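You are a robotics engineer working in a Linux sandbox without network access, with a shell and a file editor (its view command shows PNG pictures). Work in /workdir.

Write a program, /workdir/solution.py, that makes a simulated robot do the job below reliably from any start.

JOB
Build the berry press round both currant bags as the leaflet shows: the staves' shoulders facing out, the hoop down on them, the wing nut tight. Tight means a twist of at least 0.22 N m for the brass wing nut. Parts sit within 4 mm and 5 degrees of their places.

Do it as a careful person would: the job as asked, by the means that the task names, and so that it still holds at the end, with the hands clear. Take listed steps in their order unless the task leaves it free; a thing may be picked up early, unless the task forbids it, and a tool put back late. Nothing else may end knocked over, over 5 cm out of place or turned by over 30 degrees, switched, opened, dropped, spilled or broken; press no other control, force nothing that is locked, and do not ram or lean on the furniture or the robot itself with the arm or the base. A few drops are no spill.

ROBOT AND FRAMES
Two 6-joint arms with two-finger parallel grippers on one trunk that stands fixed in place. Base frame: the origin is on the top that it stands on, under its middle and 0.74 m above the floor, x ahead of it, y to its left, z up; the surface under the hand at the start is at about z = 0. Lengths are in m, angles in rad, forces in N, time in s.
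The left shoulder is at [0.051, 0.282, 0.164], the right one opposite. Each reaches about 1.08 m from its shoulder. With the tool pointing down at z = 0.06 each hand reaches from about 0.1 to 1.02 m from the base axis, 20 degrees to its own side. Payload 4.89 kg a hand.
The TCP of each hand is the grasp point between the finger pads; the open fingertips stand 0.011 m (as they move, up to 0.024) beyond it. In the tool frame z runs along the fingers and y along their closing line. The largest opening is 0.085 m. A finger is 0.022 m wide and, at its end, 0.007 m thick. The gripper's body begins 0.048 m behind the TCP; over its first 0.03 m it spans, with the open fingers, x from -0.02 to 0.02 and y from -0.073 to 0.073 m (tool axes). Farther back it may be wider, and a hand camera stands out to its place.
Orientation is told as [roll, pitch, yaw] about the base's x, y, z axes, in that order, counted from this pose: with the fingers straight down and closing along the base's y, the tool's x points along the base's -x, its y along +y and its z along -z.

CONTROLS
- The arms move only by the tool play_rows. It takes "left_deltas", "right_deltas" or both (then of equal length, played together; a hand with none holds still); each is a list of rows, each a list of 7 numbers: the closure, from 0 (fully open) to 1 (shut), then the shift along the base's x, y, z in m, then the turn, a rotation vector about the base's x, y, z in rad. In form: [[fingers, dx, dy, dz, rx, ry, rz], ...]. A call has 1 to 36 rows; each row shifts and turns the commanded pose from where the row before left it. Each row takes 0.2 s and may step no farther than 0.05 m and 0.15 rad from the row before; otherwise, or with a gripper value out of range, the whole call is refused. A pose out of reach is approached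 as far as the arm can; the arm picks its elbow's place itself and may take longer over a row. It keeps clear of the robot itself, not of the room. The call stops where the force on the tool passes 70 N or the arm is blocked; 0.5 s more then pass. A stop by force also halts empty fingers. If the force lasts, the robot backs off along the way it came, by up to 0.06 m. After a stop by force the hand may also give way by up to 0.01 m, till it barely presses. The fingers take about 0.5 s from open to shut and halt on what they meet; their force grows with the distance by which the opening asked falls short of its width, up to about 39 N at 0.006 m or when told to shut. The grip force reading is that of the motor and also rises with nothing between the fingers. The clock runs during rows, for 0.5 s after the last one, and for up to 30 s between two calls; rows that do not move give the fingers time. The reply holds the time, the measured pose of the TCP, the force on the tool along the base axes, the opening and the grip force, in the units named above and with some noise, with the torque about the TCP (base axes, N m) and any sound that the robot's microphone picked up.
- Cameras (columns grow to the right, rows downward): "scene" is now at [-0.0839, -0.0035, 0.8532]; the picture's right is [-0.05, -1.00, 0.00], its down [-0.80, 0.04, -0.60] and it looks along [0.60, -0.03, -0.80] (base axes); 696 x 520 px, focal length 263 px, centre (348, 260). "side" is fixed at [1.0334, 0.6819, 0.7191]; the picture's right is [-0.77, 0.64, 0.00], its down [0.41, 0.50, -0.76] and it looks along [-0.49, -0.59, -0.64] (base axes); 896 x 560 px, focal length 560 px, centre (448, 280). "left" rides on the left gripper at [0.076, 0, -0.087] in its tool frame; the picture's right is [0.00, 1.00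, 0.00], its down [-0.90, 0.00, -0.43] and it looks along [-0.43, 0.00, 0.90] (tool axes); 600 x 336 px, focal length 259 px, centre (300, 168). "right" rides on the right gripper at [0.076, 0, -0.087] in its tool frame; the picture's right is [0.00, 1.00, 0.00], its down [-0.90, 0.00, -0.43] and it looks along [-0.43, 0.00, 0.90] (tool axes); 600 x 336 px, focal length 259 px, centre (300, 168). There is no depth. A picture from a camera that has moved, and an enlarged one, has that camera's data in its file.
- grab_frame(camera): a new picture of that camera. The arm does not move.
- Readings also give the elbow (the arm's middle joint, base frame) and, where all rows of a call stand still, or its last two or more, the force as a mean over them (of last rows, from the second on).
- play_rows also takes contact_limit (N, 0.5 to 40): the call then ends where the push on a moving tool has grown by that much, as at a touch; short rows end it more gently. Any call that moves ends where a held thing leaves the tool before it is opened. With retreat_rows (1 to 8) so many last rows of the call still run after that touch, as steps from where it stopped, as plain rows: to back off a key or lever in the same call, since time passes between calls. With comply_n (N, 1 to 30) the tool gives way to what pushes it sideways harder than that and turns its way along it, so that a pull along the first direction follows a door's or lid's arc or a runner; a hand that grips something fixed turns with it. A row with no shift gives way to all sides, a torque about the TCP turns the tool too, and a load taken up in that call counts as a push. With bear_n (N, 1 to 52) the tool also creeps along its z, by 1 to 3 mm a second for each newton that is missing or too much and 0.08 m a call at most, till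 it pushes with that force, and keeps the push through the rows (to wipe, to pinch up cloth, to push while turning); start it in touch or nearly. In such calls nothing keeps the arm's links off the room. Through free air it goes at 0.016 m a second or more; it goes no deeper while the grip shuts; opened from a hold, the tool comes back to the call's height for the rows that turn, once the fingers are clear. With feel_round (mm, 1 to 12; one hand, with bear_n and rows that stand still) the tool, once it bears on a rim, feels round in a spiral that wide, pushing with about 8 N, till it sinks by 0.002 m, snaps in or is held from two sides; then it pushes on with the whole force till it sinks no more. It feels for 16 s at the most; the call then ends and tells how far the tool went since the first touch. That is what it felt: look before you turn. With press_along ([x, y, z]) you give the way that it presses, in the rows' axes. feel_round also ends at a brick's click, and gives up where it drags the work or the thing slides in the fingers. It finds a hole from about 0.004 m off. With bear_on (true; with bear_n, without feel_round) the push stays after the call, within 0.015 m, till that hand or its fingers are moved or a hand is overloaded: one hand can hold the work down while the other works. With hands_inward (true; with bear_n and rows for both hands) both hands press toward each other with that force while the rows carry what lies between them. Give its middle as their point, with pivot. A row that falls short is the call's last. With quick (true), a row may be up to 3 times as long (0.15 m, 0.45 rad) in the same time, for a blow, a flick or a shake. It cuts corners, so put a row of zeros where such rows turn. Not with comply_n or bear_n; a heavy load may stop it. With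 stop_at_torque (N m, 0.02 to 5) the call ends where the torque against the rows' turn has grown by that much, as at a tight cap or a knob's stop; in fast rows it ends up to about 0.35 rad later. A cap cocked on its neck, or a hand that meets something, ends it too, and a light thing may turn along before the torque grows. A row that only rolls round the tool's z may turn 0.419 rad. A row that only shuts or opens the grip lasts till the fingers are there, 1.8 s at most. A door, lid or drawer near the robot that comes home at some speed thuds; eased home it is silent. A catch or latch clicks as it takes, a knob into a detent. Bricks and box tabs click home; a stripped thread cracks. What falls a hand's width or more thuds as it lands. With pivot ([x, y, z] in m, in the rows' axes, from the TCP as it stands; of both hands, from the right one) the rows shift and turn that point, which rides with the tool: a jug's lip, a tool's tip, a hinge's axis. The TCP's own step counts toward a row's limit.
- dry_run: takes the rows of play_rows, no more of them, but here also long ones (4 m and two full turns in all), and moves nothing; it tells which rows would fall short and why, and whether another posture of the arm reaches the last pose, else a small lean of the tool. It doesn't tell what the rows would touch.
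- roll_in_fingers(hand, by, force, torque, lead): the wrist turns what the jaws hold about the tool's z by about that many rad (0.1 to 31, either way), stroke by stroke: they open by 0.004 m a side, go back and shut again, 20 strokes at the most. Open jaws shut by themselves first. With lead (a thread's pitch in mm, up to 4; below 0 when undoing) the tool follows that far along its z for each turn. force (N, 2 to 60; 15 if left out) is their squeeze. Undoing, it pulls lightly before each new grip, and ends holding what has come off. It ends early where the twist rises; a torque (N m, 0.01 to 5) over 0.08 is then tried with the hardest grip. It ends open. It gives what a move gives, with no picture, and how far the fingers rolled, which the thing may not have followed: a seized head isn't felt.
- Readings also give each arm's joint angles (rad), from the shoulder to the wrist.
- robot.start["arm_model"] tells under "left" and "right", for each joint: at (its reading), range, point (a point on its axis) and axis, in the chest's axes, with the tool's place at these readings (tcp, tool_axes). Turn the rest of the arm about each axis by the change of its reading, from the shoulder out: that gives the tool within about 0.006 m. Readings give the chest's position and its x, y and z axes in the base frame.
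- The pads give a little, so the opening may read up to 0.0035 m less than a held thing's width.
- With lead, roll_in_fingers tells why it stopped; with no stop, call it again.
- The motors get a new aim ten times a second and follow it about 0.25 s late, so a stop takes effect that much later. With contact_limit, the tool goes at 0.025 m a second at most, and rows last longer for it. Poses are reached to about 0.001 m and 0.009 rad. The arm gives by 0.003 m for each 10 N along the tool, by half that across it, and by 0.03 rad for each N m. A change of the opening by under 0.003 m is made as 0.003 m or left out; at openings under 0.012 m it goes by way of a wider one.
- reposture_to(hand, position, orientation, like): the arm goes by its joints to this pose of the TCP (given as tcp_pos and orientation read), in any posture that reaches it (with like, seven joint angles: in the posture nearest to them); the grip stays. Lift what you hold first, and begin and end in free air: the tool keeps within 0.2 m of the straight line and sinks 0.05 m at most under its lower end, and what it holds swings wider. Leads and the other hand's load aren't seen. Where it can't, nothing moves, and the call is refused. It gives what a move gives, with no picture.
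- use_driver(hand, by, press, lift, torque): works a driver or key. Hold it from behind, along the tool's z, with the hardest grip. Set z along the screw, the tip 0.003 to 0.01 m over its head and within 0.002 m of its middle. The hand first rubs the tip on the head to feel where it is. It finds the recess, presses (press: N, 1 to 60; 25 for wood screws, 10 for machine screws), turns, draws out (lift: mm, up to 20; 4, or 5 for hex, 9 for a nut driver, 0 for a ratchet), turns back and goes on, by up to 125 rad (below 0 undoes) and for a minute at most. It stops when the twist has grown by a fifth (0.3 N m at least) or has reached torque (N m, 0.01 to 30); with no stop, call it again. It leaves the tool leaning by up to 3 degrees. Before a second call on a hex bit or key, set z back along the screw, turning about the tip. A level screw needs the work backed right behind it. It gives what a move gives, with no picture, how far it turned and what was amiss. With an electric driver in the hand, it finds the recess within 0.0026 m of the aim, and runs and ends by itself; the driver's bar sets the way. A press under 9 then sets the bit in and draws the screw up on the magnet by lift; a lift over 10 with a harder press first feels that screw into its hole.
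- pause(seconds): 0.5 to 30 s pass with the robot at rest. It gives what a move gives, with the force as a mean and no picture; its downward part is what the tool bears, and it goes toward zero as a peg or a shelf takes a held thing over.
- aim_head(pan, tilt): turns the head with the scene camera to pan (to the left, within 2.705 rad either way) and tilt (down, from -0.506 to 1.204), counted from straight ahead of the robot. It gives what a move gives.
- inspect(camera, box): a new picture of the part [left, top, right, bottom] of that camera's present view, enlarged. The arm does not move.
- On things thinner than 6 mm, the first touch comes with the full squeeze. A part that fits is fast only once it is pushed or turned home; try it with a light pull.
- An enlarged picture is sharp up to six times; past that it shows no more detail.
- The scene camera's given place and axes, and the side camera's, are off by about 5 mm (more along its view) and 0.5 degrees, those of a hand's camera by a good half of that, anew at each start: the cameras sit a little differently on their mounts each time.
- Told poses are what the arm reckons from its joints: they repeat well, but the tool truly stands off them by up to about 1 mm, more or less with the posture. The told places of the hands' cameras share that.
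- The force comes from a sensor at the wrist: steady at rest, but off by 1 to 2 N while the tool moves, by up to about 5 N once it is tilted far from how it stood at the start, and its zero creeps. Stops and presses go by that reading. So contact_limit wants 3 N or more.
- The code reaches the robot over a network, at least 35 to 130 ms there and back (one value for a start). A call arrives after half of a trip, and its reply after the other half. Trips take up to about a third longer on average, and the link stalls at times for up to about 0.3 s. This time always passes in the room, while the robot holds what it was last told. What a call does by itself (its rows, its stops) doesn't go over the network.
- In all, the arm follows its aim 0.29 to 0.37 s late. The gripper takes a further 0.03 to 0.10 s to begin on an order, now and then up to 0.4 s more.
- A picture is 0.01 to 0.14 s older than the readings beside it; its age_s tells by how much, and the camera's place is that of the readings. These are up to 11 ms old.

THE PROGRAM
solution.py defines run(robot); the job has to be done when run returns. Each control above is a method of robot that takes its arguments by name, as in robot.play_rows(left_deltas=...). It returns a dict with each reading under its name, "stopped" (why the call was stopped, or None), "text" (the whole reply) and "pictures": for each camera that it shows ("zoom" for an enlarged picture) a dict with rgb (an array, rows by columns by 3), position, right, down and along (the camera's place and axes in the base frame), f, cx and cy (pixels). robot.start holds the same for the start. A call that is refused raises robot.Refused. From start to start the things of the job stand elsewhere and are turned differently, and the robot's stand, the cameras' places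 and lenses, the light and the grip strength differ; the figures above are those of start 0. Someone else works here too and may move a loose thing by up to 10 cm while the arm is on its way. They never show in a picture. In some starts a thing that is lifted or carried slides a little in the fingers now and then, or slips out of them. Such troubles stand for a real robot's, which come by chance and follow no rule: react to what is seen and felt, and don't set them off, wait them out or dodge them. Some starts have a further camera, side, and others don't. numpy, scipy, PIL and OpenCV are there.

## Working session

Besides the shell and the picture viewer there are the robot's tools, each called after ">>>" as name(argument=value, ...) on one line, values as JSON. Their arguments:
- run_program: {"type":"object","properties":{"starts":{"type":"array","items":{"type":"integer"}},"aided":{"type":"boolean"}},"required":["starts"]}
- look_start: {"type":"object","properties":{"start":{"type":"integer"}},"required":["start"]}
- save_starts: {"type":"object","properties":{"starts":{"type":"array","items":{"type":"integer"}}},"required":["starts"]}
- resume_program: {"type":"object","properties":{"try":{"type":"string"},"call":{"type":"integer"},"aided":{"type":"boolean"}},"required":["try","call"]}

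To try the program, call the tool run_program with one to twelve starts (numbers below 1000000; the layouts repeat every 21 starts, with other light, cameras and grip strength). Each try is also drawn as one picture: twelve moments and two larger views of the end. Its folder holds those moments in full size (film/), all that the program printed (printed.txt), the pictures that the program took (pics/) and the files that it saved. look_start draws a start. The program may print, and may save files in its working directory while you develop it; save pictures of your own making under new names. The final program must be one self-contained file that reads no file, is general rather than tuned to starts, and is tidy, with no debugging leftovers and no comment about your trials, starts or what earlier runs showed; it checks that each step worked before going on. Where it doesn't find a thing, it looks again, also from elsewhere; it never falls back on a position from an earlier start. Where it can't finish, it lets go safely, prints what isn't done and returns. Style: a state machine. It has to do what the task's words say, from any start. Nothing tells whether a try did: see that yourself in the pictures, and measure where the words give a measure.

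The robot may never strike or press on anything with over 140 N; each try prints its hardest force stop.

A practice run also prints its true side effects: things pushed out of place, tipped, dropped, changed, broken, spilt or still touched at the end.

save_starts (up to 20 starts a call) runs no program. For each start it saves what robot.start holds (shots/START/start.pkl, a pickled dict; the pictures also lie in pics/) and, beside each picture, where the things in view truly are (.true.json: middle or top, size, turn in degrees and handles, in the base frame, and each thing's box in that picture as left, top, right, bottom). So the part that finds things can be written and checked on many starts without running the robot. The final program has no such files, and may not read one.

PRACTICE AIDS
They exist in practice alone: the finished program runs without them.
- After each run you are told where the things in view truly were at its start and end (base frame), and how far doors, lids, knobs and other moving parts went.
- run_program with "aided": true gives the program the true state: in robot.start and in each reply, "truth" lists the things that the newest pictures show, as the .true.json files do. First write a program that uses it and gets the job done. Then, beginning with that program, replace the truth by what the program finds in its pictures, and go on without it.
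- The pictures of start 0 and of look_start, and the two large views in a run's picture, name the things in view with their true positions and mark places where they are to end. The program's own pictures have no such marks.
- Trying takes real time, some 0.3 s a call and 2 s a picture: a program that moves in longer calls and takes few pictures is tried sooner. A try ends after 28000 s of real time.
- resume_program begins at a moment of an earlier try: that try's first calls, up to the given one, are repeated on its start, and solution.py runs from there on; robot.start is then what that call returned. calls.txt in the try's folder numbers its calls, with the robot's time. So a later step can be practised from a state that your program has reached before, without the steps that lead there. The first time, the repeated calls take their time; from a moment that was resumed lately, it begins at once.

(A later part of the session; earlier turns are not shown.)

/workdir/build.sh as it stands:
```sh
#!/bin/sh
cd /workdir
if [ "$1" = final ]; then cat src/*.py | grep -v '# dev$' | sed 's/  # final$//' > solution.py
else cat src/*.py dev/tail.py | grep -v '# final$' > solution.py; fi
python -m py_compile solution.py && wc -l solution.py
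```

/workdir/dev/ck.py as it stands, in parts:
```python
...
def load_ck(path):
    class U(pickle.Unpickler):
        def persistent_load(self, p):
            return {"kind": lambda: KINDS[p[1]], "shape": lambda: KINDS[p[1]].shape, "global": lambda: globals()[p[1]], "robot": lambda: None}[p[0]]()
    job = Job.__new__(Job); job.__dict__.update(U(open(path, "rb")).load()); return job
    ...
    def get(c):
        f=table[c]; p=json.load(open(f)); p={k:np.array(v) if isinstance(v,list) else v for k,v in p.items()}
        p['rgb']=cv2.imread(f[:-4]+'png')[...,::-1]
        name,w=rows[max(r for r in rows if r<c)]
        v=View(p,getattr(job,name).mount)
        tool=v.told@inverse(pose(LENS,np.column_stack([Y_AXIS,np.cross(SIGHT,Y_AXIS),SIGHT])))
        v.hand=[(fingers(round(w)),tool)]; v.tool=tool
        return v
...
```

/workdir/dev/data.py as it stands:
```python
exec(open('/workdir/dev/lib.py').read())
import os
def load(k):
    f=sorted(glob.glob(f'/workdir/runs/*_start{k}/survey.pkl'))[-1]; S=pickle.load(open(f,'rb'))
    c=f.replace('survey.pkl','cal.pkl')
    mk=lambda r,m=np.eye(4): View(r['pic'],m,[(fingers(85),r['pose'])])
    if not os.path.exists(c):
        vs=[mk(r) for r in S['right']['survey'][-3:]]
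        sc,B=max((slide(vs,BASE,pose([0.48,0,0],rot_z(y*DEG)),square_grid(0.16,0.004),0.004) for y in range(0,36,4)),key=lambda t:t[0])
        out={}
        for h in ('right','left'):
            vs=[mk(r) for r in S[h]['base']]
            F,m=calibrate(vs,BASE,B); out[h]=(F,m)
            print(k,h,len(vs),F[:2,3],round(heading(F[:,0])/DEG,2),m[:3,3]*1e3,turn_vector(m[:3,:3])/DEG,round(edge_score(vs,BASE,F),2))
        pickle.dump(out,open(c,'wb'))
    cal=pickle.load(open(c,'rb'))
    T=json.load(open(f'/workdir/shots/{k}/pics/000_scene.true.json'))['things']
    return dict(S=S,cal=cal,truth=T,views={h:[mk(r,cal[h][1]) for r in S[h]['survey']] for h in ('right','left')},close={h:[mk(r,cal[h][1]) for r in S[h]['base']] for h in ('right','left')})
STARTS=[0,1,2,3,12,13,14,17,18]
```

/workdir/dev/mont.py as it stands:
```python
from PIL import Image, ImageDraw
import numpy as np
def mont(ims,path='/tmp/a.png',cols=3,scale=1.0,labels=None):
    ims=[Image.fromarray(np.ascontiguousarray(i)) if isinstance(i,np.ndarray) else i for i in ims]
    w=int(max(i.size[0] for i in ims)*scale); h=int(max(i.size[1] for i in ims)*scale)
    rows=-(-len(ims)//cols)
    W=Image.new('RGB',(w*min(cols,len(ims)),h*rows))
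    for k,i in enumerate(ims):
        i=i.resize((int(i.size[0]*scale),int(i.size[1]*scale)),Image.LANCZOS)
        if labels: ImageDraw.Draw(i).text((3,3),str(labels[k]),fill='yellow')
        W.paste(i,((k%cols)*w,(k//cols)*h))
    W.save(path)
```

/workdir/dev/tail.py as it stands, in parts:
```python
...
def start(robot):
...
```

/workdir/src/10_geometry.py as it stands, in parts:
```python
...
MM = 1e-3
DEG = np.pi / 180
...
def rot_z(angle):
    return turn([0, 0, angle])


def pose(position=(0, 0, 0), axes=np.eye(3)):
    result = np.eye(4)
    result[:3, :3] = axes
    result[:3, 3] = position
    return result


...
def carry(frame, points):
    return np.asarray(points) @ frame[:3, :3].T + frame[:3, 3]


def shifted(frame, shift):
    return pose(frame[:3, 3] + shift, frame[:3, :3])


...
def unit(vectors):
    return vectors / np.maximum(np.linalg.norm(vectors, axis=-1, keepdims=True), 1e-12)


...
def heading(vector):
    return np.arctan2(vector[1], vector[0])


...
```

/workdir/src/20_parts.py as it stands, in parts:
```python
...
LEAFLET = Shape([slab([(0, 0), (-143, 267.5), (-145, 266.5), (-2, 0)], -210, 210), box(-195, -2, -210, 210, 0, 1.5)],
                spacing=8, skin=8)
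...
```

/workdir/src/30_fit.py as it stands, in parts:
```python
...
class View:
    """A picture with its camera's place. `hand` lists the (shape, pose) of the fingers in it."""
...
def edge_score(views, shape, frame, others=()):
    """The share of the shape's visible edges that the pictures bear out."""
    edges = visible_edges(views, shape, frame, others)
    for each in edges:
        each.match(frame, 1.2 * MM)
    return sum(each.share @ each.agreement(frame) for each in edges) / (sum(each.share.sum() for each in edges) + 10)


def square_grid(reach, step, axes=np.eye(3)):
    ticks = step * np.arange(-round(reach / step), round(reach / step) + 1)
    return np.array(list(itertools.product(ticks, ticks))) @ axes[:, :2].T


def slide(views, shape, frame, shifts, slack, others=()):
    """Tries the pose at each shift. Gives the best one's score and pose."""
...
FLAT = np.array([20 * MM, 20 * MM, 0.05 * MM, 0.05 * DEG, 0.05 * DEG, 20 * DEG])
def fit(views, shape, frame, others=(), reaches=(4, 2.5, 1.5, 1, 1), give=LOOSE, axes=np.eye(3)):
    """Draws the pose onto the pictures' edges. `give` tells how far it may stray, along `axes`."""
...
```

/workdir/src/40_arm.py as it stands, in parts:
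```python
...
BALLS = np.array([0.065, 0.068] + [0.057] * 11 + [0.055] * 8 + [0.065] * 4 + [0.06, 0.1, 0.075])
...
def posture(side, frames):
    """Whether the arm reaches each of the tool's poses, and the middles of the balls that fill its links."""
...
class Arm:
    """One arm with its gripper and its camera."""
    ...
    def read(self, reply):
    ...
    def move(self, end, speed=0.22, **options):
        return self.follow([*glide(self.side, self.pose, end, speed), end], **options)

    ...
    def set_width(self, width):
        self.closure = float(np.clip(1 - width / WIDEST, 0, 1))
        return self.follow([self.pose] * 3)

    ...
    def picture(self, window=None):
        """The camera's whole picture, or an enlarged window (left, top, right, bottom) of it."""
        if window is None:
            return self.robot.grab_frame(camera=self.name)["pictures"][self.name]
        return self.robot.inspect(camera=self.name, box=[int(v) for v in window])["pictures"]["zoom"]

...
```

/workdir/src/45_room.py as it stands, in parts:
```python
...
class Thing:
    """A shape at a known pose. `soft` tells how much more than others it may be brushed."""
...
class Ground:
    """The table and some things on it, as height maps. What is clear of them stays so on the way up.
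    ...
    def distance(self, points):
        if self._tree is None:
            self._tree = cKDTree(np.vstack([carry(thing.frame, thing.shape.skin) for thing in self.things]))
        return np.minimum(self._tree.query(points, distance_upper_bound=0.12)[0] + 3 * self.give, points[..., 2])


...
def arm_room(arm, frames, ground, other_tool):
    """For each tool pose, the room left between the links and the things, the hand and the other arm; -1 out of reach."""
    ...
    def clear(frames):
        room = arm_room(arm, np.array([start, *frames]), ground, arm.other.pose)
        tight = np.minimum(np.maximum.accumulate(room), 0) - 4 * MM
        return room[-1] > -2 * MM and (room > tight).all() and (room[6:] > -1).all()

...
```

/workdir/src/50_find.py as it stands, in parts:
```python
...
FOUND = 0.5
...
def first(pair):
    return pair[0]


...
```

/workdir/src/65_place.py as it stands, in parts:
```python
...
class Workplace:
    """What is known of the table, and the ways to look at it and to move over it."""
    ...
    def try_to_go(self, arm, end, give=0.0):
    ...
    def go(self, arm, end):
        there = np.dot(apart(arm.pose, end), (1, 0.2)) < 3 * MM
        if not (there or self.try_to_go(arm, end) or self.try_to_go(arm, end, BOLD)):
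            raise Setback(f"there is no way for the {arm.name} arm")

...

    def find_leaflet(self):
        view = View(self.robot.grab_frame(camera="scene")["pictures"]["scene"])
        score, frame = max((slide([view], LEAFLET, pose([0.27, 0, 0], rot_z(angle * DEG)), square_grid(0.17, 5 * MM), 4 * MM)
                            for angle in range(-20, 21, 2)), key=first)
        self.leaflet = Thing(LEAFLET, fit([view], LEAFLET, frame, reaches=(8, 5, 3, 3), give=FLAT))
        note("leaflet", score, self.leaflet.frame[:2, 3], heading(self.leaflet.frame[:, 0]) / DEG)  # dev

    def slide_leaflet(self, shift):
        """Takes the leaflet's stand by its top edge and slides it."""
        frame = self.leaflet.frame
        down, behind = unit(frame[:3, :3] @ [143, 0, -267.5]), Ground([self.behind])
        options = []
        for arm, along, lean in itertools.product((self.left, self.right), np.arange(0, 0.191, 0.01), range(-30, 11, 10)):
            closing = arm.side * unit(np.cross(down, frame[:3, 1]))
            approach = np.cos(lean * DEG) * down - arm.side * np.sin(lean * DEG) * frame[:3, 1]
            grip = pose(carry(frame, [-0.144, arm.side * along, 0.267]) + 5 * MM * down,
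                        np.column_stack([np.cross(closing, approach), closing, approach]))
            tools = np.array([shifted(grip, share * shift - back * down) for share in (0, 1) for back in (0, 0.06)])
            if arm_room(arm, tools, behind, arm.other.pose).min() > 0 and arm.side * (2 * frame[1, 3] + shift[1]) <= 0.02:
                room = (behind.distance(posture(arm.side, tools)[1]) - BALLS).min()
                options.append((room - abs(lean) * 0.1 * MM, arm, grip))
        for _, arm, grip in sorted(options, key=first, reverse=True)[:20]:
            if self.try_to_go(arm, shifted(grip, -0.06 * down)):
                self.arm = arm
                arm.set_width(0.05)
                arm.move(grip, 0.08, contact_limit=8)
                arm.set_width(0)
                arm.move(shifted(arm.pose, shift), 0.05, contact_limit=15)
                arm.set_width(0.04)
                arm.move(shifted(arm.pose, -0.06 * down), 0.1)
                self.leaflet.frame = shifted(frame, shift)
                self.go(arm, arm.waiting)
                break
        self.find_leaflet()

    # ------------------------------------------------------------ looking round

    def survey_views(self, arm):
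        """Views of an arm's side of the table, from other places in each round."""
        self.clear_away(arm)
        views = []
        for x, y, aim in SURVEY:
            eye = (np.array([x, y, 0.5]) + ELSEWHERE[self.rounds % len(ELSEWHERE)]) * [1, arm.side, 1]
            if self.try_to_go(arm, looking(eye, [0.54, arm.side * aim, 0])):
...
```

```bash
cd /workdir; cat dev/plansim.py dev/ck.py dev/lg.sh dev/dropsim.py; head -30 runs/019_start17/log.txt | cut -c1-220; grep -h "leaflet" runs/019_start*/log.txt | cut -c1-120; ls runs | tail -40
```

```text
exec(open('/workdir/dev/ck.py').read())
exec(open('/workdir/dev/data.py').read().split('\n',1)[1])
import copy
_note=note
def note(*a,level=1): pass
def checkpoint(*a): pass
def fresh(run,k):
    d=glob.glob(f'/workdir/runs/{run}_start{k}')[0]; job=load_ck(sorted(glob.glob(d+'/ck*.pkl'))[0])
    for t in [job.behind,job.leaflet,job.base,*job.mats.values(),*job.loose]: t.soft=1
    for p in job.loose: p.parked=False; p.failed_grasps=[]
    if isinstance(job.cloth,list):
        job.cloth=None
        D=load(k if k!=1 else 18); S=Search(D['views']['right'],[0.2,-0.74,-0.008],[0.72,0.14,0.12]); job.cloth=S.cloth(job.things())
    offset = carry(job.leaflet.frame, [-0.115, 0, 0.215])[1]
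    if abs(offset)>0.01: job.leaflet.frame=shifted(job.leaflet.frame,-offset*Y_AXIS)
    return job
def step(job):
    job.choose(); p,tr=job.part,job.transfer
    p.frame=tr.goal; p.parked=tr.slot is None
    if tr.slot is not None:
        p.frame=job.base.frame@PLACES[p.kind.name][tr.slot]; job.forget(p); job.built[p.kind.name,tr.slot]=p
    return f"{p.kind.name[:3]}{'' if tr.slot is None else tr.slot}{job.arm.name[0].upper()}{'' if tr.slot is not None else '>%d'%(tilt_of(tr.goal)/DEG)}:{tr.merit:.1f}"
if __name__=='__main__':
  for k in map(int,sys.argv[2:]):
    job=fresh(sys.argv[1],k); t=time.time(); out=[]
    try:
        while ('nut',0) not in job.built: out.append(step(job))
    except Exception as e: out.append(repr(e))
    print(k,round(time.time()-t),' '.join(out))
import sys
src=open('/workdir/solution.py').read()
exec(compile(src,'solution.py','exec'))
def load_ck(path):
    class U(pickle.Unpickler):
        def persistent_load(self, p):
            return {"kind": lambda: KINDS[p[1]], "shape": lambda: KINDS[p[1]].shape, "global": lambda: globals()[p[1]], "robot": lambda: None}[p[0]]()
    job = Job.__new__(Job); job.__dict__.update(U(open(path, "rb")).load()); return job
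def note(*a,level=1): print(" ".join(_fmt(v) for v in a))
import glob, re
def run_views(d):
    """call number -> View (with mount and hand), from a run folder"""
    rows={}; last=0
    for l in open(d+'/log.txt'):
        m=re.match(r'\s*(\d+)\s+\d+     (left|right) \d+ .* w ([\d.]+)',l)
        if m: rows[int(m[1])]=(m[2],float(m[3]))
        last=int(l.split()[0])
    pics=sorted((f for f in glob.glob(d+'/pics/*.json') if not os.path.basename(f).startswith('000')),key=lambda f:int(os.path.basename(f).split('_')[0]))
    first=min(rows); calls=[c for c in range(first,last+1) if c not in rows]
    job=load_ck(sorted(glob.glob(d+'/ck*.pkl'))[0])
    table=dict(zip(calls,pics))
    def get(c):
        f=table[c]; p=json.load(open(f)); p={k:np.array(v) if isinstance(v,list) else v for k,v in p.items()}
        p['rgb']=cv2.imread(f[:-4]+'png')[...,::-1]
        name,w=rows[max(r for r in rows if r<c)]
        v=View(p,getattr(job,name).mount)
        tool=v.told@inverse(pose(LENS,np.column_stack([Y_AXIS,np.cross(SIGHT,Y_AXIS),SIGHT])))
        v.hand=[(fingers(round(w)),tool)]; v.tool=tool
        return v
    return get
_l=open('/workdir/dev/lib.py').read(); exec(_l[_l.index('def overlay'):])
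sys.path.insert(0,'/workdir/dev')
from mont import mont
#!/bin/sh
# usage: lg.sh run from to [all]
f=$(ls -d /workdir/runs/$1*/log.txt | head -1)
if [ -n "$4" ]; then awk -v a=$2 -v b=$3 '$1>=a && $1<=b' $f | cut -c1-230; else grep -v "^ *[0-9]* *[0-9]*     " $f | grep -v checkpoint | awk -v a=$2 -v b=$3 '$1>=a && $1<=b' | cut -c1-190; fi
import sys; args=sys.argv[1:]; sys.argv=['x']; __name__='t'
exec(open('/workdir/dev/plansim.py').read())
rng=np.random.default_rng(int(args[0]))
def stable(kind):
    sh=kind.shape; cloud=rng.uniform(sh.corners.min(0),sh.corners.max(0),(200000,3)); com=cloud[sh.distance(cloud)<0].mean(0)
    hull=Solid(sh.corners); out=[]
    for pl in hull.planes:
        foot=com-(com@pl[:3]+pl[3])*pl[:3]
        others=hull.planes[np.abs(hull.planes-pl).max(1)>1e-6]
        if (others[:,:3]@foot+others[:,3]).max()<-1e-6:
            on=hull.corners[np.abs(hull.corners@pl[:3]+pl[3])<1e-6]; R=levelling(-pl[:3]) if pl[2]<0.999 else rot_x(np.pi)
            h2=ConvexHull((on@R.T)[:,:2]); edge=-(h2.equations[:,:2]@(R@foot)[:2]+h2.equations[:,2]).max(); h=-(com@pl[:3]+pl[3])
            out.append((np.arctan2(edge,h),R))
    return [(a,R) for a,R in out if a>7*DEG]
for name in args[2:]:
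    kind=KINDS[name]; job=fresh('017',int(args[1]))
    for n in KINDS:
        if n==name: break
        for slot in job.open_slots(n):
            p=next(p for p in job.loose if p.kind.name==n); job.forget(p); p.frame=job.base.frame@PLACES[n][slot]; job.built[n,slot]=p
    for slot in job.open_slots(name)[1:]:
        p=next(p for p in job.loose if p.kind.name==name); job.forget(p); p.frame=job.base.frame@PLACES[name][slot]; job.built[name,slot]=p
    p=next(p for p in job.loose if p.kind.name==name); job.forget(p); loose0=[(q,q.frame) for q in job.loose]; built0=dict(job.built)
    side=-1 if name in('bag','stave','plate') else 1
    seen=[]
    for a,R in stable(kind):
        if any(abs(R[2,2]-s[2])<0.02 and abs(abs(R[2,0])-abs(s[0]))<0.3 and abs(R[2,1]-s[1])<0.5 for s in seen): continue
        seen.append(R[2]); res=[]
        for trial in range(3):
            job.loose=[q for q,f in loose0]; job.built=dict(built0); job.transfers=0
            for q,f in loose0: q.frame=f; q.parked=False
            g=Ground(job.things())
            for _ in range(200):
                f=shifted(standing(kind.shape,rot_z(rng.uniform(0,6.3))@R),[rng.uniform(0.33,0.62),job.base.frame[1,3]+side*rng.uniform(0.1,0.45),0])
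                h=g.heights(carry(f,kind.shape.skin))
                if np.ptp(h)<MM and h.max()<0.01: break
            p=Part(kind,shifted(f,UP*h.max())); job.loose.append(p); out=[]
            try:
                while job.open_slots(name) and len(out)<8: out.append(step(job))
            except Exception as e: out.append('FAIL')
            res.append(f"({f[0,3]:.2f},{f[1,3]:.2f}) "+' '.join(out))
        print(name,'up',R[2].round(2),'stab',round(a/DEG),' | '.join(res),flush=True)
   1     1     left 6 {} at [635.2 135.0 399.8] roll 0.251 F [-0.1 -0.1 -0.1] T [0.01 -0.01 -0.02] w 85.2 None
   2     1     right 6 {} at [653.9 -282.1 399.9] roll -0.00657 F [0.3 -0.6 -0.9] T [0.1 0.05 -0.02] w 85.2 None
   3     3 leaflet 0.719 [0.286 0.123] -0.882
   4     4     right 10 {} at [400.0 -259.8 420.3] roll -0.0758 F [0.4 -1.1 -0.4] T [0.17 0.05 0.01] w 85.2 None
   5     5     left 11 {} at [399.9 260.2 419.8] roll 0.0753 F [1.1 -0.2 0.2] T [0.04 0.16 0.01] w 85.2 None
   6     7 leaflet 0.768 [0.286 0.123] -0.795
   6     7 no route left [0.34 0.56 0.48]
   6     7 no route left [0.34 0.56 0.48]
   6     7 !! Setback there is no way for the left arm
   6     7 no route left [0.34 0.56 0.48]
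   6     8 no route left [0.34 0.56 0.48]
   6     8 !! Setback there is no way for the left arm
   6     8 no route left [0.34 0.56 0.48]
   6     8 no route left [0.34 0.56 0.48]
   6     8 !! Setback there is no way for the left arm
   6     8 no route left [0.34 0.56 0.48]
   6     9 no route left [0.34 0.56 0.48]
   6     9 !! Setback there is no way for the left arm
   6     9 no route left [0.34 0.56 0.48]
   6     9 no route left [0.34 0.56 0.48]
   6     9 !! Setback there is no way for the left arm
   6     9 no route left [0.34 0.56 0.48]
   6     9 no route left [0.34 0.56 0.48]
   6     9 !! Setback there is no way for the left arm
   6    10 no route left [0.34 0.56 0.48]
   6    10 no route left [0.34 0.56 0.48]
   6    10 !! Setback there is no way for the left arm
   6    10 no route left [0.34 0.56 0.48]
   6    10 no route left [0.34 0.56 0.48]
   6    10 !! Setback there is no way for the left arm
   3     3 leaflet 0.784 [0.29 -0.034] -7.19
  14    14 leaflet 0.776 [0.294 -0.015] -8.02
 649   855 leaflet 0.782 [0.294 -0.015] -8.02
 658   864 leaflet 0.789 [0.293 -0.034] -8.03
 659   865 leaflet 0.791 [0.293 -0.034] -8.03
   3     3 leaflet 0.719 [0.286 0.123] -0.882
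   6     7 leaflet 0.768 [0.286 0.123] -0.795
   7    14 leaflet 0.77 [0.286 0.123] -0.829
   8    16 leaflet 0.768 [0.281 0.133] 0.93
   3     3 leaflet 0.746 [0.259 -0.102] 0.813
  14    16 leaflet 0.761 [0.258 0.001] 0.421
 670   875 leaflet 0.755 [0.27 -0.003] -2.4
 679   886 leaflet 0.759 [0.26 -0.102] -2.15
 680   887 leaflet 0.756 [0.26 -0.102] -2.09
   3     3 leaflet 0.757 [0.277 -0.012] 2.52
  14    14 leaflet 0.741 [0.276 0.004] 2.19
1296  1631 leaflet 0.721 [0.232 0.01] 6.5
1305  1645 leaflet 0.733 [0.274 -0.013] 5.93
1306  1647 leaflet 0.728 [0.274 -0.013] 5.92
   3     3 leaflet 0.755 [0.292 0.005] 3.67
   3     3 leaflet 0.823 [0.288 0.025] 3.38
  14    14 leaflet 0.835 [0.293 0.005] 3.09
 647   829 leaflet 0.833 [0.293 0.005] 3.09
 656   837 leaflet 0.839 [0.293 0.023] 2.24
 657   839 leaflet 0.839 [0.293 0.023] 2.24
   3     3 leaflet 0.838 [0.29 0.088] 4.32
  14    15 leaflet 0.844 [0.3 0.009] 5.04
 667   867 leaflet 0.848 [0.3 0.009] 5.03
 676   876 leaflet 0.841 [0.298 0.085] 5.12
 677   877 leaflet 0.843 [0.298 0.085] 5.13
   3     3 leaflet 0.791 [0.269 -0.024] 4.68
  14    14 leaflet 0.785 [0.267 0.008] 4.23
 667   871 leaflet 0.789 [0.267 0.008] 4.23
 676   879 leaflet 0.797 [0.268 -0.023] 4.72
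 677   880 leaflet 0.797 [0.268 -0.023] 4.72
002_start0
003_start0
004_start0
005_start0
006_start2
007_start1
008_start17
009_start17
009_start18
010_start5
011_start0
011_start1
011_start12
011_start13
011_start14
011_start18
011_start2
011_start3
012_start0
013_start0
014_start0
015_start0
015_start12
016_start12
017_start0
017_start1
017_start13
017_start14
017_start2
017_start3
018_start14
019_start10
019_start17
019_start18
019_start4
019_start5
019_start6
019_start7
019_start9
```

```bash
cd /workdir; cp -r src /tmp/src_019; python - <<'EOF'
import re
p='src/65_place.py'; s=open(p).read()
a=s.index('    def find_leaflet(self):'); b=s.index('    # ------------------------------------------------------------ looking round')
new='''    def find_leaflet(self):
        """Finds the leaflet's stand in the head's picture. It keeps its known place while the arms hide it."""
        view = View(self.robot.grab_frame(camera="scene")["pictures"]["scene"])
        shifts = square_grid(0.17, 5 * MM)
        slid = sorted((slide([view], LEAFLET, pose([0.27, 0, 0], rot_z(angle * DEG)), shifts, 4 * MM)
                       for angle in range(-20, 21, 2)), key=first, reverse=True)
        fits = [fit([view], LEAFLET, frame, reaches=(8, 5, 3, 3), give=FLAT) for _, frame in slid[:4]]
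        if self.leaflet is None or slid[0][0] > FOUND:
            self.leaflet = Thing(LEAFLET, max(fits, key=lambda frame: edge_score([view], LEAFLET, frame)), soft=0)
        note("leaflet", slid[0][0], self.leaflet.frame[:2, 3], heading(self.leaflet.frame[:, 0]) / DEG)  # dev

    def leaflet_grips(self, shift):
        """The arms and their poses on the leaflet's top edge that serve for a shift, the freest first."""
        frame, behind, options = self.leaflet.frame, Ground([self.behind]), []
        down = unit(frame[:3, :3] @ [143, 0, -267.5])
        for arm, along, lean in itertools.product((self.left, self.right), np.arange(0, 0.191, 0.01), range(-30, 31, 10)):
            closing = arm.side * unit(np.cross(down, frame[:3, 1]))
            approach = np.cos(lean * DEG) * down - arm.side * np.sin(lean * DEG) * frame[:3, 1]
            grip = pose(carry(frame, [-0.144, arm.side * along, 0.267]) + 5 * MM * down,
                        np.column_stack([np.cross(closing, approach), closing, approach]))
            tools = np.array([shifted(grip, share * shift - back * down) for share in (0, 1) for back in (0, 0.05)])
            if arm.side * (2 * frame[1, 3] + shift[1]) <= 0.02 and arm_room(arm, tools, behind, arm.other.pose).min() > 0:
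                room = (behind.distance(posture(arm.side, tools)[1]) - BALLS).min()
                options.append((room - abs(lean) * 0.1 * MM, arm, grip, tools[1]))
        return [option[1:] for option in sorted(options, key=first, reverse=True)[:20]]

    def drag_leaflet(self, shift):
        """Takes the leaflet's stand by its top edge and shifts it. Tells whether an arm had a way to do so."""
        for arm, grip, backed in self.leaflet_grips(shift):
            if self.try_to_go(arm, backed):
                self.arm = arm
                arm.set_width(0.05)
                arm.move(grip, 0.08, contact_limit=8)
                arm.set_width(0)
                arm.move(shifted(arm.pose, shift), 0.05, contact_limit=15)
                self.leaflet.frame = shifted(self.leaflet.frame, (arm.pose - grip)[:3, 3] * [1, 1, 0])
                arm.set_width(0.04)
                arm.move(shifted(arm.pose, (backed - grip)[:3, 3]), 0.1)
                self.go(arm, arm.waiting)
                return True
        return False

    def slide_leaflet(self, goal):
        """Slides the leaflet's stand to a place, in stages where no grip serves for the whole way."""
        for _ in range(5):
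            shift = goal - self.leaflet.frame[:3, 3]
            if np.linalg.norm(shift) < 12 * MM or not any(self.drag_leaflet(share * shift) for share in (1, 0.5, 0.25)):
                break
            self.find_leaflet()
        return np.linalg.norm(goal - self.leaflet.frame[:3, 3])

'''
open(p,'w').write(s[:a]+new+s[b:])
EOF
./build.sh; cat > dev/leafsim.py <<'EOF'
exec(open('/workdir/dev/ck.py').read())
def note(*a,level=1): pass
LOG=[]
def follow(self, poses, **o):
    if len(poses): self.pose=poses[-1]
    return None
Arm.follow=follow
Workplace.find_leaflet=lambda self: None
_d=Workplace.drag_leaflet
def drag(self,shift):
    r=_d(self,shift)
    if r: LOG.append(f"{self.arm.name[0]}{shift[1]*1000:+.0f}")
    return r
Workplace.drag_leaflet=drag
job=load_ck(sorted(glob.glob('/workdir/runs/019_start5/ck*.pkl'))[0])
job.mats={}; job.loose=[]; job.base=job.cloth=None
for x in (0.245,0.27,0.30):
  for y in (-0.15,-0.12,-0.06,0.03,0.09,0.125,0.15):
    out=[]
    for yaw in (-10,0,10):
        job.leaflet=Thing(LEAFLET,pose([x,y,0],rot_z(yaw*DEG)),soft=0); home=job.leaflet.frame[:3,3]
        for a in (job.left,job.right): a.pose=a.waiting; a.width=0.085
        LOG.clear()
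        try:
            offset = carry(job.leaflet.frame, [-0.115, 0, 0.215])[1]
            e=job.slide_leaflet(home-offset/job.leaflet.frame[1,1]*job.leaflet.frame[:3,1]); LOG.append('ok' if e<0.012 else f'FAIL{e*1000:.0f}')
            for a in (job.left,job.right): job.go(a,a.parking); job.go(a,a.waiting)
            e=job.slide_leaflet(home); LOG.append('ok' if e<0.012 else f'FAIL{e*1000:.0f}')
        except Setback as s: LOG.append('SETBACK '+str(s))
        out.append(' '.join(LOG))
    print(x,y,' | '.join(out),flush=True)
EOF
time python dev/leafsim.py
```

```text
2148 solution.py
0.245 -0.15 l+130 ok l-130 ok | l+75 l+75 ok l-75 l-75 ok | SETBACK there is no way for the left arm
0.245 -0.12 l+100 ok l-100 ok | l+120 ok l-120 ok | SETBACK there is no way for the left arm
0.245 -0.06 l+40 ok l-40 ok | l+60 ok l-60 ok | SETBACK there is no way for the left arm
0.245 0.03 l-50 ok l+50 ok | r-30 ok r+30 ok | ok ok
0.245 0.09 SETBACK there is no way for the right arm | r-90 ok r+90 ok | r-70 ok r+70 ok
0.245 0.125 SETBACK there is no way for the right arm | r-125 ok r+125 ok | r-105 ok r+105 ok
0.245 0.15 SETBACK there is no way for the right arm | r-75 r-75 ok r+75 r+75 ok | r-130 ok r+130 ok
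0.27 -0.15 l+130 ok l-130 ok | l+75 l+75 ok l-75 l-75 ok | SETBACK there is no way for the left arm
0.27 -0.12 l+100 ok l-100 ok | l+120 ok l-120 ok | SETBACK there is no way for the left arm
0.27 -0.06 l+40 ok l-40 ok | l+60 ok l-60 ok | l+80 ok l-80 ok
0.27 0.03 l-50 ok l+50 ok | r-30 ok r+30 ok | ok ok
0.27 0.09 SETBACK there is no way for the right arm | r-90 ok r+90 ok | r-70 ok r+70 ok
0.27 0.125 SETBACK there is no way for the right arm | r-125 ok r+125 ok | r-105 ok r+105 ok
0.27 0.15 SETBACK there is no way for the right arm | r-75 r-75 ok r+75 r+75 ok | r-130 ok r+130 ok
0.3 -0.15 l+130 ok l-130 ok | l+150 ok l-150 ok | l+85 l+85 ok l-85 l-85 ok
0.3 -0.12 l+100 ok l-100 ok | l+120 ok l-120 ok | l+140 ok l-140 ok
0.3 -0.06 l+40 ok l-40 ok | l+60 ok l-60 ok | l+80 ok l-80 ok
0.3 0.03 l-50 ok l+50 ok | r-30 ok r+30 ok | ok ok
0.3 0.09 r-110 ok r+110 ok | r-90 ok r+90 ok | r-70 ok r+70 ok
0.3 0.125 r-72 r-72 ok r+72 r+72 ok | r-125 ok r+125 ok | r-105 ok r+105 ok
0.3 0.15 r-85 r-85 ok r+85 r+85 ok | r-150 ok r+150 ok | r-130 ok r+130 ok
real	1m6.428s
user	1m5.308s
sys	0m0.149s
```

```bash
cd /workdir; cat > dev/t1.py <<'EOF'
exec(open('/workdir/dev/ck.py').read())
def note(*a,level=1): pass
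class R:
    def __init__(s,p): s.p=p
    def grab_frame(s,camera): return s.p
for k in range(20):
    st=pickle.load(open(f'/workdir/shots/{k}/start.pkl','rb'))
    w=Workplace.__new__(Workplace); w.robot=R(st); w.leaflet=None; w.find_leaflet(); f=w.leaflet.frame
    T=json.load(open(glob.glob(f'/workdir/shots/{k}/pics/*scene*.true.json')[0]))
    T=T if isinstance(T,list) else T.get('things',T)
    xs=sorted((round((t.get('middle') or t.get('top'))[0],3),round((t.get('middle') or t.get('top'))[1],2),t['name'][:12]) for t in T)[:2]
    print(k,f[:2,3].round(3),round(heading(f[:,0])/DEG,1),'corner',carry(f,[[-0.144,0.21,0],[-0.144,-0.21,0]])[:,0].min().round(3),xs)
EOF
python dev/t1.py
```

```text
Traceback (most recent call last):
  File "/workdir/dev/t1.py", line 11, in <module>
    xs=sorted((round((t.get('middle') or t.get('top'))[0],3),round((t.get('middle') or t.get('top'))[1],2),t['name'][:12]) for t in T)[:2]
       ~~~~~~^^^^^^^^^^^^^^^^^^^^^^^^^^^^^^^^^^^^^^^^^^^^^^^^^^^^^^^^^^^^^^^^^^^^^^^^^^^^^^^^^^^^^^^^^^^^^^^^^^^^^^^^^^^^^^^^^^^^^^^^^
  File "/workdir/dev/t1.py", line 11, in <genexpr>
    xs=sorted((round((t.get('middle') or t.get('top'))[0],3),round((t.get('middle') or t.get('top'))[1],2),t['name'][:12]) for t in T)[:2]
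                     ~~~~~~~~~~~~~~~~~~~~~~~~~~~~~~~~~^^^
TypeError: 'NoneType' object is not subscriptable
```

```bash
cd /workdir; head -c 900 shots/3/pics/*scene*.true.json
```

```text
{"time_s": 0.0, "things": [{"name": "red press base", "centre": [0.487, 0.082, 0.099], "size": [0.216, 0.236, 0.197], "yaw": 93.0, "tilt": 0, "foot_top_z": [0.0, 0.197], "box": [320, 225, 388, 291]}, {"name": "oak press stave", "centre": [0.305, -0.315, 0.009], "size": [0.018, 0.03, 0.096], "yaw": -91.0, "tilt": 90, "foot_top_z": [0.0, 0.018], "box": [473, 315, 492, 350]}, {"name": "oak press stave", "centre": [0.597, -0.07, 0.056], "size": [0.018, 0.03, 0.096], "yaw": 24.0, "tilt": 0, "foot_top_z": [0.008, 0.104], "box": [397, 222, 412, 244]}, {"name": "oak press stave", "centre": [0.402, -0.205, 0.056], "size": [0.018, 0.03, 0.096], "yaw": 180.0, "tilt": 0, "foot_top_z": [0.008, 0.104], "box": [438, 278, 457, 299]}, {"name": "oak press stave", "centre": [0.362, -0.091, 0.048], "size": [0.018, 0.03, 0.096], "yaw": 170.0, "tilt": 0, "foot_top_z": [0.0, 0.096], "box": [399, 286, 415, 309]
```

```bash
cd /workdir; sed -i "s/(t.get('middle') or t.get('top'))/t['centre']/g" dev/t1.py; python dev/t1.py
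```

```text
0 [0.28 0.06] -3.2 corner 0.12 [(0.343, -0.26, 'oak press st'), (0.345, -0.21, 'oak press st')]
1 [0.29 0.08] -8.5 corner 0.113 [(0.342, -0.32, 'oak press st'), (0.345, -0.22, 'oak press st')]
2 [0.27 0.02] 3.8 corner 0.113 [(0.32, -0.37, 'oak press st'), (0.329, -0.14, 'oak press st')]
3 [0.28 0.01] -7.6 corner 0.106 [(0.3, -0.18, 'oak press st'), (0.305, -0.32, 'oak press st')]
4 [ 0.28 -0.01] 2.5 corner 0.124 [(0.31, -0.24, 'oak press st'), (0.344, -0.32, 'oak press st')]
5 [0.29 0.01] 3.7 corner 0.135 [(0.326, -0.22, 'oak press st'), (0.342, -0.08, 'oak press st')]
6 [0.29 0.03] 3.4 corner 0.131 [(0.346, -0.42, 'oak press st'), (0.346, -0.27, 'oak press st')]
7 [0.29 0.09] 4.4 corner 0.131 [(0.354, -0.2, 'oak press st'), (0.402, -0.2, 'oak press st')]
8 [ 0.27 -0.08] -3.7 corner 0.112 [(0.322, -0.23, 'oak press st'), (0.347, -0.34, 'oak press st')]
9 [ 0.27 -0.02] 4.7 corner 0.109 [(0.345, -0.24, 'oak press st'), (0.349, -0.36, 'oak press st')]
10 [ 0.29 -0.03] -7.2 corner 0.121 [(0.345, -0.35, 'oak press st'), (0.348, -0.27, 'oak press st')]
11 [ 0.28 -0.  ] 0.1 corner 0.134 [(0.343, -0.34, 'oak press st'), (0.349, -0.4, 'oak press st')]
12 [0.27 0.08] 1.7 corner 0.124 [(0.314, -0.27, 'oak press st'), (0.352, -0.17, 'oak press st')]
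13 [ 0.28 -0.03] -3.5 corner 0.121 [(0.314, -0.23, 'oak press st'), (0.346, -0.09, 'oak press st')]
14 [ 0.29 -0.1 ] -3.1 corner 0.132 [(0.313, -0.43, 'oak press st'), (0.352, -0.32, 'oak press st')]
15 [ 0.28 -0.06] -4.4 corner 0.123 [(0.344, -0.17, 'oak press st'), (0.345, -0.28, 'oak press st')]
16 [0.25 0.03] 1.2 corner 0.104 [(0.343, -0.3, 'oak press st'), (0.343, -0.26, 'oak press st')]
17 [0.29 0.12] -0.9 corner 0.138 [(0.305, -0.35, 'oak press st'), (0.344, -0.07, 'oak press st')]
18 [ 0.26 -0.1 ] 1.4 corner 0.111 [(0.309, -0.45, 'oak press st'), (0.346, -0.31, 'oak press st')]
19 [0.27 0.1 ] 1.6 corner 0.116 [(0.31, -0.35, 'oak press st'), (0.348, -0.12, 'oak press st')]
```

```bash
cd /workdir; sed -i 's/^for x in (0.245,0.27,0.30):/for cx in (0.098,0.115,0.14):/; s/job.leaflet=Thing(LEAFLET,pose(\[x,y,0\]/x=cx+0.144*np.cos(yaw*DEG)+0.21*abs(np.sin(yaw*DEG)); job.leaflet=Thing(LEAFLET,pose([x,y,0]/; s/print(x,y/print(cx,y/; s/for yaw in (-10,0,10)/for yaw in (-9,-4,0,4,9)/' dev/leafsim.py; time python dev/leafsim.py
```

```text
0.098 -0.15 l+132 ok l-132 ok | l+71 l+71 ok l-71 l-71 ok | l+75 l+75 ok l-75 l-75 ok | l+79 l+79 ok l-79 l-79 ok | SETBACK there is no way for the left arm
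0.098 -0.12 l+102 ok l-102 ok | l+112 ok l-112 ok | l+120 ok l-120 ok | l+128 ok l-128 ok | SETBACK there is no way for the left arm
0.098 -0.06 l+42 ok l-42 ok | l+52 ok l-52 ok | l+60 ok l-60 ok | l+68 ok l-68 ok | l+78 ok l-78 ok
0.098 0.03 l-48 ok l+48 ok | r-38 ok r+38 ok | r-30 ok r+30 ok | r-22 ok r+22 ok | r-12 ok r+12 ok
0.098 0.09 SETBACK there is no way for the right arm | r-98 ok r+98 ok | r-90 ok r+90 ok | r-82 ok r+82 ok | r-72 ok r+72 ok
0.098 0.125 SETBACK there is no way for the right arm | r-133 ok r+133 ok | r-125 ok r+125 ok | r-117 ok r+117 ok | r-107 ok r+107 ok
0.098 0.15 SETBACK there is no way for the right arm | r-79 r-79 ok r+79 r+79 ok | r-75 r-75 ok r+75 r+75 ok | r-71 r-71 ok r+71 r+71 ok | r-132 ok r+132 ok
0.115 -0.15 l+132 ok l-132 ok | l+142 ok l-142 ok | l+75 l+75 ok l-75 l-75 ok | l+79 l+79 ok l-79 l-79 ok | l+84 l+84 ok l-84 l-84 ok
0.115 -0.12 l+102 ok l-102 ok | l+112 ok l-112 ok | l+120 ok l-120 ok | l+128 ok l-128 ok | l+138 ok l-138 ok
0.115 -0.06 l+42 ok l-42 ok | l+52 ok l-52 ok | l+60 ok l-60 ok | l+68 ok l-68 ok | l+78 ok l-78 ok
0.115 0.03 l-48 ok l+48 ok | r-38 ok r+38 ok | r-30 ok r+30 ok | r-22 ok r+22 ok | r-12 ok r+12 ok
0.115 0.09 r-108 ok r+108 ok | r-98 ok r+98 ok | r-90 ok r+90 ok | r-82 ok r+82 ok | r-72 ok r+72 ok
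0.115 0.125 r-143 ok r+71 r+71 ok | r-133 ok r+133 ok | r-125 ok r+125 ok | r-117 ok r+117 ok | r-107 ok r+107 ok
0.115 0.15 r-84 r-84 ok r+84 r+84 ok | r-79 r-79 ok r+79 r+79 ok | r-75 r-75 ok r+75 r+75 ok | r-142 ok r+142 ok | r-132 ok r+132 ok
0.14 -0.15 l+132 ok l-132 ok | l+142 ok l-142 ok | l+150 ok l-150 ok | l+79 l+79 ok l-79 l-79 ok | l+84 l+84 ok l-84 l-84 ok
0.14 -0.12 l+102 ok l-102 ok | l+112 ok l-112 ok | l+120 ok l-120 ok | l+128 ok l-128 ok | l+138 ok l-138 ok
0.14 -0.06 l+42 ok l-42 ok | l+52 ok l-52 ok | l+60 ok l-60 ok | l+68 ok l-68 ok | l+78 ok l-78 ok
0.14 0.03 l-48 ok l+48 ok | r-38 ok r+38 ok | r-30 ok r+30 ok | r-22 ok r+22 ok | r-12 ok r+12 ok
0.14 0.09 r-108 ok r+108 ok | r-98 ok r+98 ok | r-90 ok r+90 ok | r-82 ok r+82 ok | r-72 ok r+72 ok
0.14 0.125 r-143 ok r+143 ok | r-133 ok r+133 ok | r-125 ok r+125 ok | r-117 ok r+117 ok | r-107 ok r+107 ok
0.14 0.15 r-84 r-84 ok r+84 r+84 ok | r-79 r-79 ok r+79 r+79 ok | r-150 ok r+150 ok | r-142 ok r+142 ok | r-132 ok r+132 ok
real	1m40.981s
user	1m38.995s
sys	0m0.083s
```

```bash
cd /workdir; grep -n -B3 -A22 -m3 "!!" <(dev/lg.sh 019_start4 0 2000) | cut -c1-170 | head -90
```

```text
109- 331   411   seen 0.791 [-1.7 -1.5 0.1] 0.537 tilt 90.5 z 0.39
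110- 334   414   seen 0.553 [0.116 -0.003 0.075] 0.375 tilt 90.5 z 0.626
111- 337   416   gripped -30 23.2 [0.5 0.4 0.1]
112: 337   416 !! Setback the fingers did not close on the stave
113- 365   436   base 0.66 [1.7 1.3 0.1] -0.0179
114- 365   437   audit bag 0 0.455
115- 365   437   audit bag 1 0.449
116- 365   437   audit stave 0 0.686
117- 365   437   audit stave 9 0.696
118- 365   437   audit stave 1 0.693
119- 365   437   audit stave 8 0.574
120- 365   437   audit stave 2 0.568
121- 365   437   audit stave 3 0.617
122- 365   437   audit stave 7 0.588
123- 365   437   audit stave 4 0.524
124- 365   441   again stave 0.2
125- 365   441   again stave 0.674
126- 365   441   again plate 0.749
127- 365   443 stock right missing {}
128- 365   445 == stave None right [0.453 -0.512 0.016] merit 0.76 16 10 give 0 t 647.6
129- 368   451   seen 0.788 [1.5 -1.3 0] 0.303 tilt 90.1 z 0.749
130- 371   454   seen 0.883 [-0.485 0.378 0.639] 0.426 tilt 90.1 z 1.4
131- 374   457   gripped -3.47e-15 28.9 [-1.7 2 0.6]
132- 377   462   in hand 0.794 0.758 [0.293 0.018 0.276] [-0.238 -0.001 -0.108] 18
133- 380   466   lowered [0.2 0.2 1.3] [-2.8 2.6 1.3] [-0.21 -0.31 0.3] True
134- 386   471   seen 0.87 [0.3 0.1 2] 0.538 tilt 90 z 9.99
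--
148- 414   513 == stave None right [0.215 -0.243 0.012] merit 0.331 16 10 give 0.002 t 753.8
149- 415   515 no route right [0.231 -0.293 0.134]
150- 417   516   seen 0.627 [-1.8 0.1 0] 0.0952 tilt 87.4 z 0.488
151: 419   520 !! Setback the hand met something on its way down
152- 446   541   base 0.646 [2.1 1.1 0.7] -0.0622
153- 446   541   audit bag 0 0.526
154- 446   541   audit bag 1 0.531
155- 446   541   audit stave 0 0.545
156- 446   541   audit stave 9 0.527
157- 446   541   audit stave 1 0.614
158- 446   541   audit stave 8 0.565
159- 446   541   audit stave 2 0.61
160- 446   542   audit stave 3 0.563
161- 446   542   audit stave 7 0.653
162- 446   542   audit stave 4 0.637
163- 446   542   audit stave 5 0.67
164- 446   545   again plate 0.733
165- 446   545   again stave 0.645
166- 446   546 stock right missing {}
167- 446   548 == stave None right [0.215 -0.241 0.01] merit 0.331 16 10 give 0.002 t 795.5
168- 449   554   seen 0.645 [-1.6 -1.9 0] 0.968 tilt 89.7 z 0.644
169- 449   557 == stave None right [0.214 -0.243 0.01] merit 0.331 16 10 give 0.002 t 808.8
170- 452   560   seen 0.671 [-0.211 -0.414 0.014] 0.744 tilt 89.7 z 0.735
171: 454   564 !! Setback the hand met something on its way down
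172- 471   577 no route right [0.641 -0.25 0.387]
173- 471   578 no route right [0.539 0.012 0.402]
174- 471   578   base 0.67 [0.1 -0.3 0.8] -0.03
175- 471   578   audit bag 0 0.555
176- 471   578   audit bag 1 0.538
177- 471   578   audit stave 0 0.646
178- 471   578   audit stave 9 0.676
179- 471   578   audit stave 1 0.704
180- 471   578   audit stave 8 0.684
181- 471   578   audit stave 2 0.821
182- 471   578   audit stave 3 0.666
183- 471   578   audit stave 7 0.633
184- 471   578   audit stave 4 0.607
185- 471   578   audit stave 5 0.631
186- 471   580   again plate 0.707
187- 471   581   again stave 0.634
188- 471   581 stock right missing {}
189- 471   583 == stave None right [0.215 -0.242 0.011] merit 0.249 6 10 give 0.002 t 839.7
190- 474   588   seen 0.698 [0.8 -2.5 -0] 1.23 tilt 88.2 z 0.169
191- 474   591 == stave None right [0.216 -0.244 0.011] merit 0.249 10 10 give 0.002 t 851.4
192- 477   594   seen 0.721 [0.011 -0.019 -0.001] 0.0632 tilt 88.2 z 0.165
193- 480   600   seen 0.684 [2.9 0.3 0.1] 0.582 tilt 88.4 z 0.365
```

```bash
cd /workdir; for d in runs/01[4-9]_start*; do echo "$d: $(grep '!!' $d/log.txt | sed 's/^ *\([0-9]*\) *[0-9]* !! Setback/\1/' | head -8 | tr '\n' ';' | cut -c1-330)"; done
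```

```text
runs/014_start0: 
runs/015_start0: 387 the hoop has slid in the fingers;388 there is no room to put the hoop down;389 there is no room to put the hoop down;390 there is no room to put the hoop down;391 there is no room to put the hoop down;392 there is no room to put the hoop down;393 there is no room to put the hoop down;394 there is no room to put the hoop down
runs/015_start12: 432 there is no way up;
runs/016_start12: 
runs/017_start0: 544 the plate does not go down;
runs/017_start1: 316 the stave did not come up;
runs/017_start13: 2005  1862 !! Stuck the stave does not go to its place;
runs/017_start14: 315 the right arm did not arrive: stopped in row 26 (right hand): the held thing left the tool; the commanded pose is now the measured one;354 the right arm did not arrive: stopped in row 21 (right hand): the held thing left the tool; the commanded pose is now the measured one;436 the fingers did not close on the stave;508 no st
runs/017_start2: 402 the stave is not where it was;588 no board can be reached;615 no board can be reached;640 no board can be reached;665 no board can be reached;690 no board can be reached;715 no board can be reached;740 no board can be reached;
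runs/017_start3: 128 the bag has slid in the fingers;
runs/018_start14: 
runs/019_start10: 
runs/019_start17: 6 there is no way for the left arm;6 there is no way for the left arm;6 there is no way for the left arm;6 there is no way for the left arm;6 there is no way for the left arm;6 there is no way for the left arm;6 there is no way for the left arm;6 there is no way for the left arm;
runs/019_start18: 451 the fingers did not close on the board;
runs/019_start4: 337 the fingers did not close on the stave;419 the hand met something on its way down;454 the hand met something on its way down;631 the hoop does not go down;700 the hoop does not go down;765 the hoop does not go down;825 the hoop does not go down;887 the hoop does not go down;
runs/019_start5: 
runs/019_start6: 
runs/019_start7: 338 the stave did not come up;
runs/019_start9: 
```

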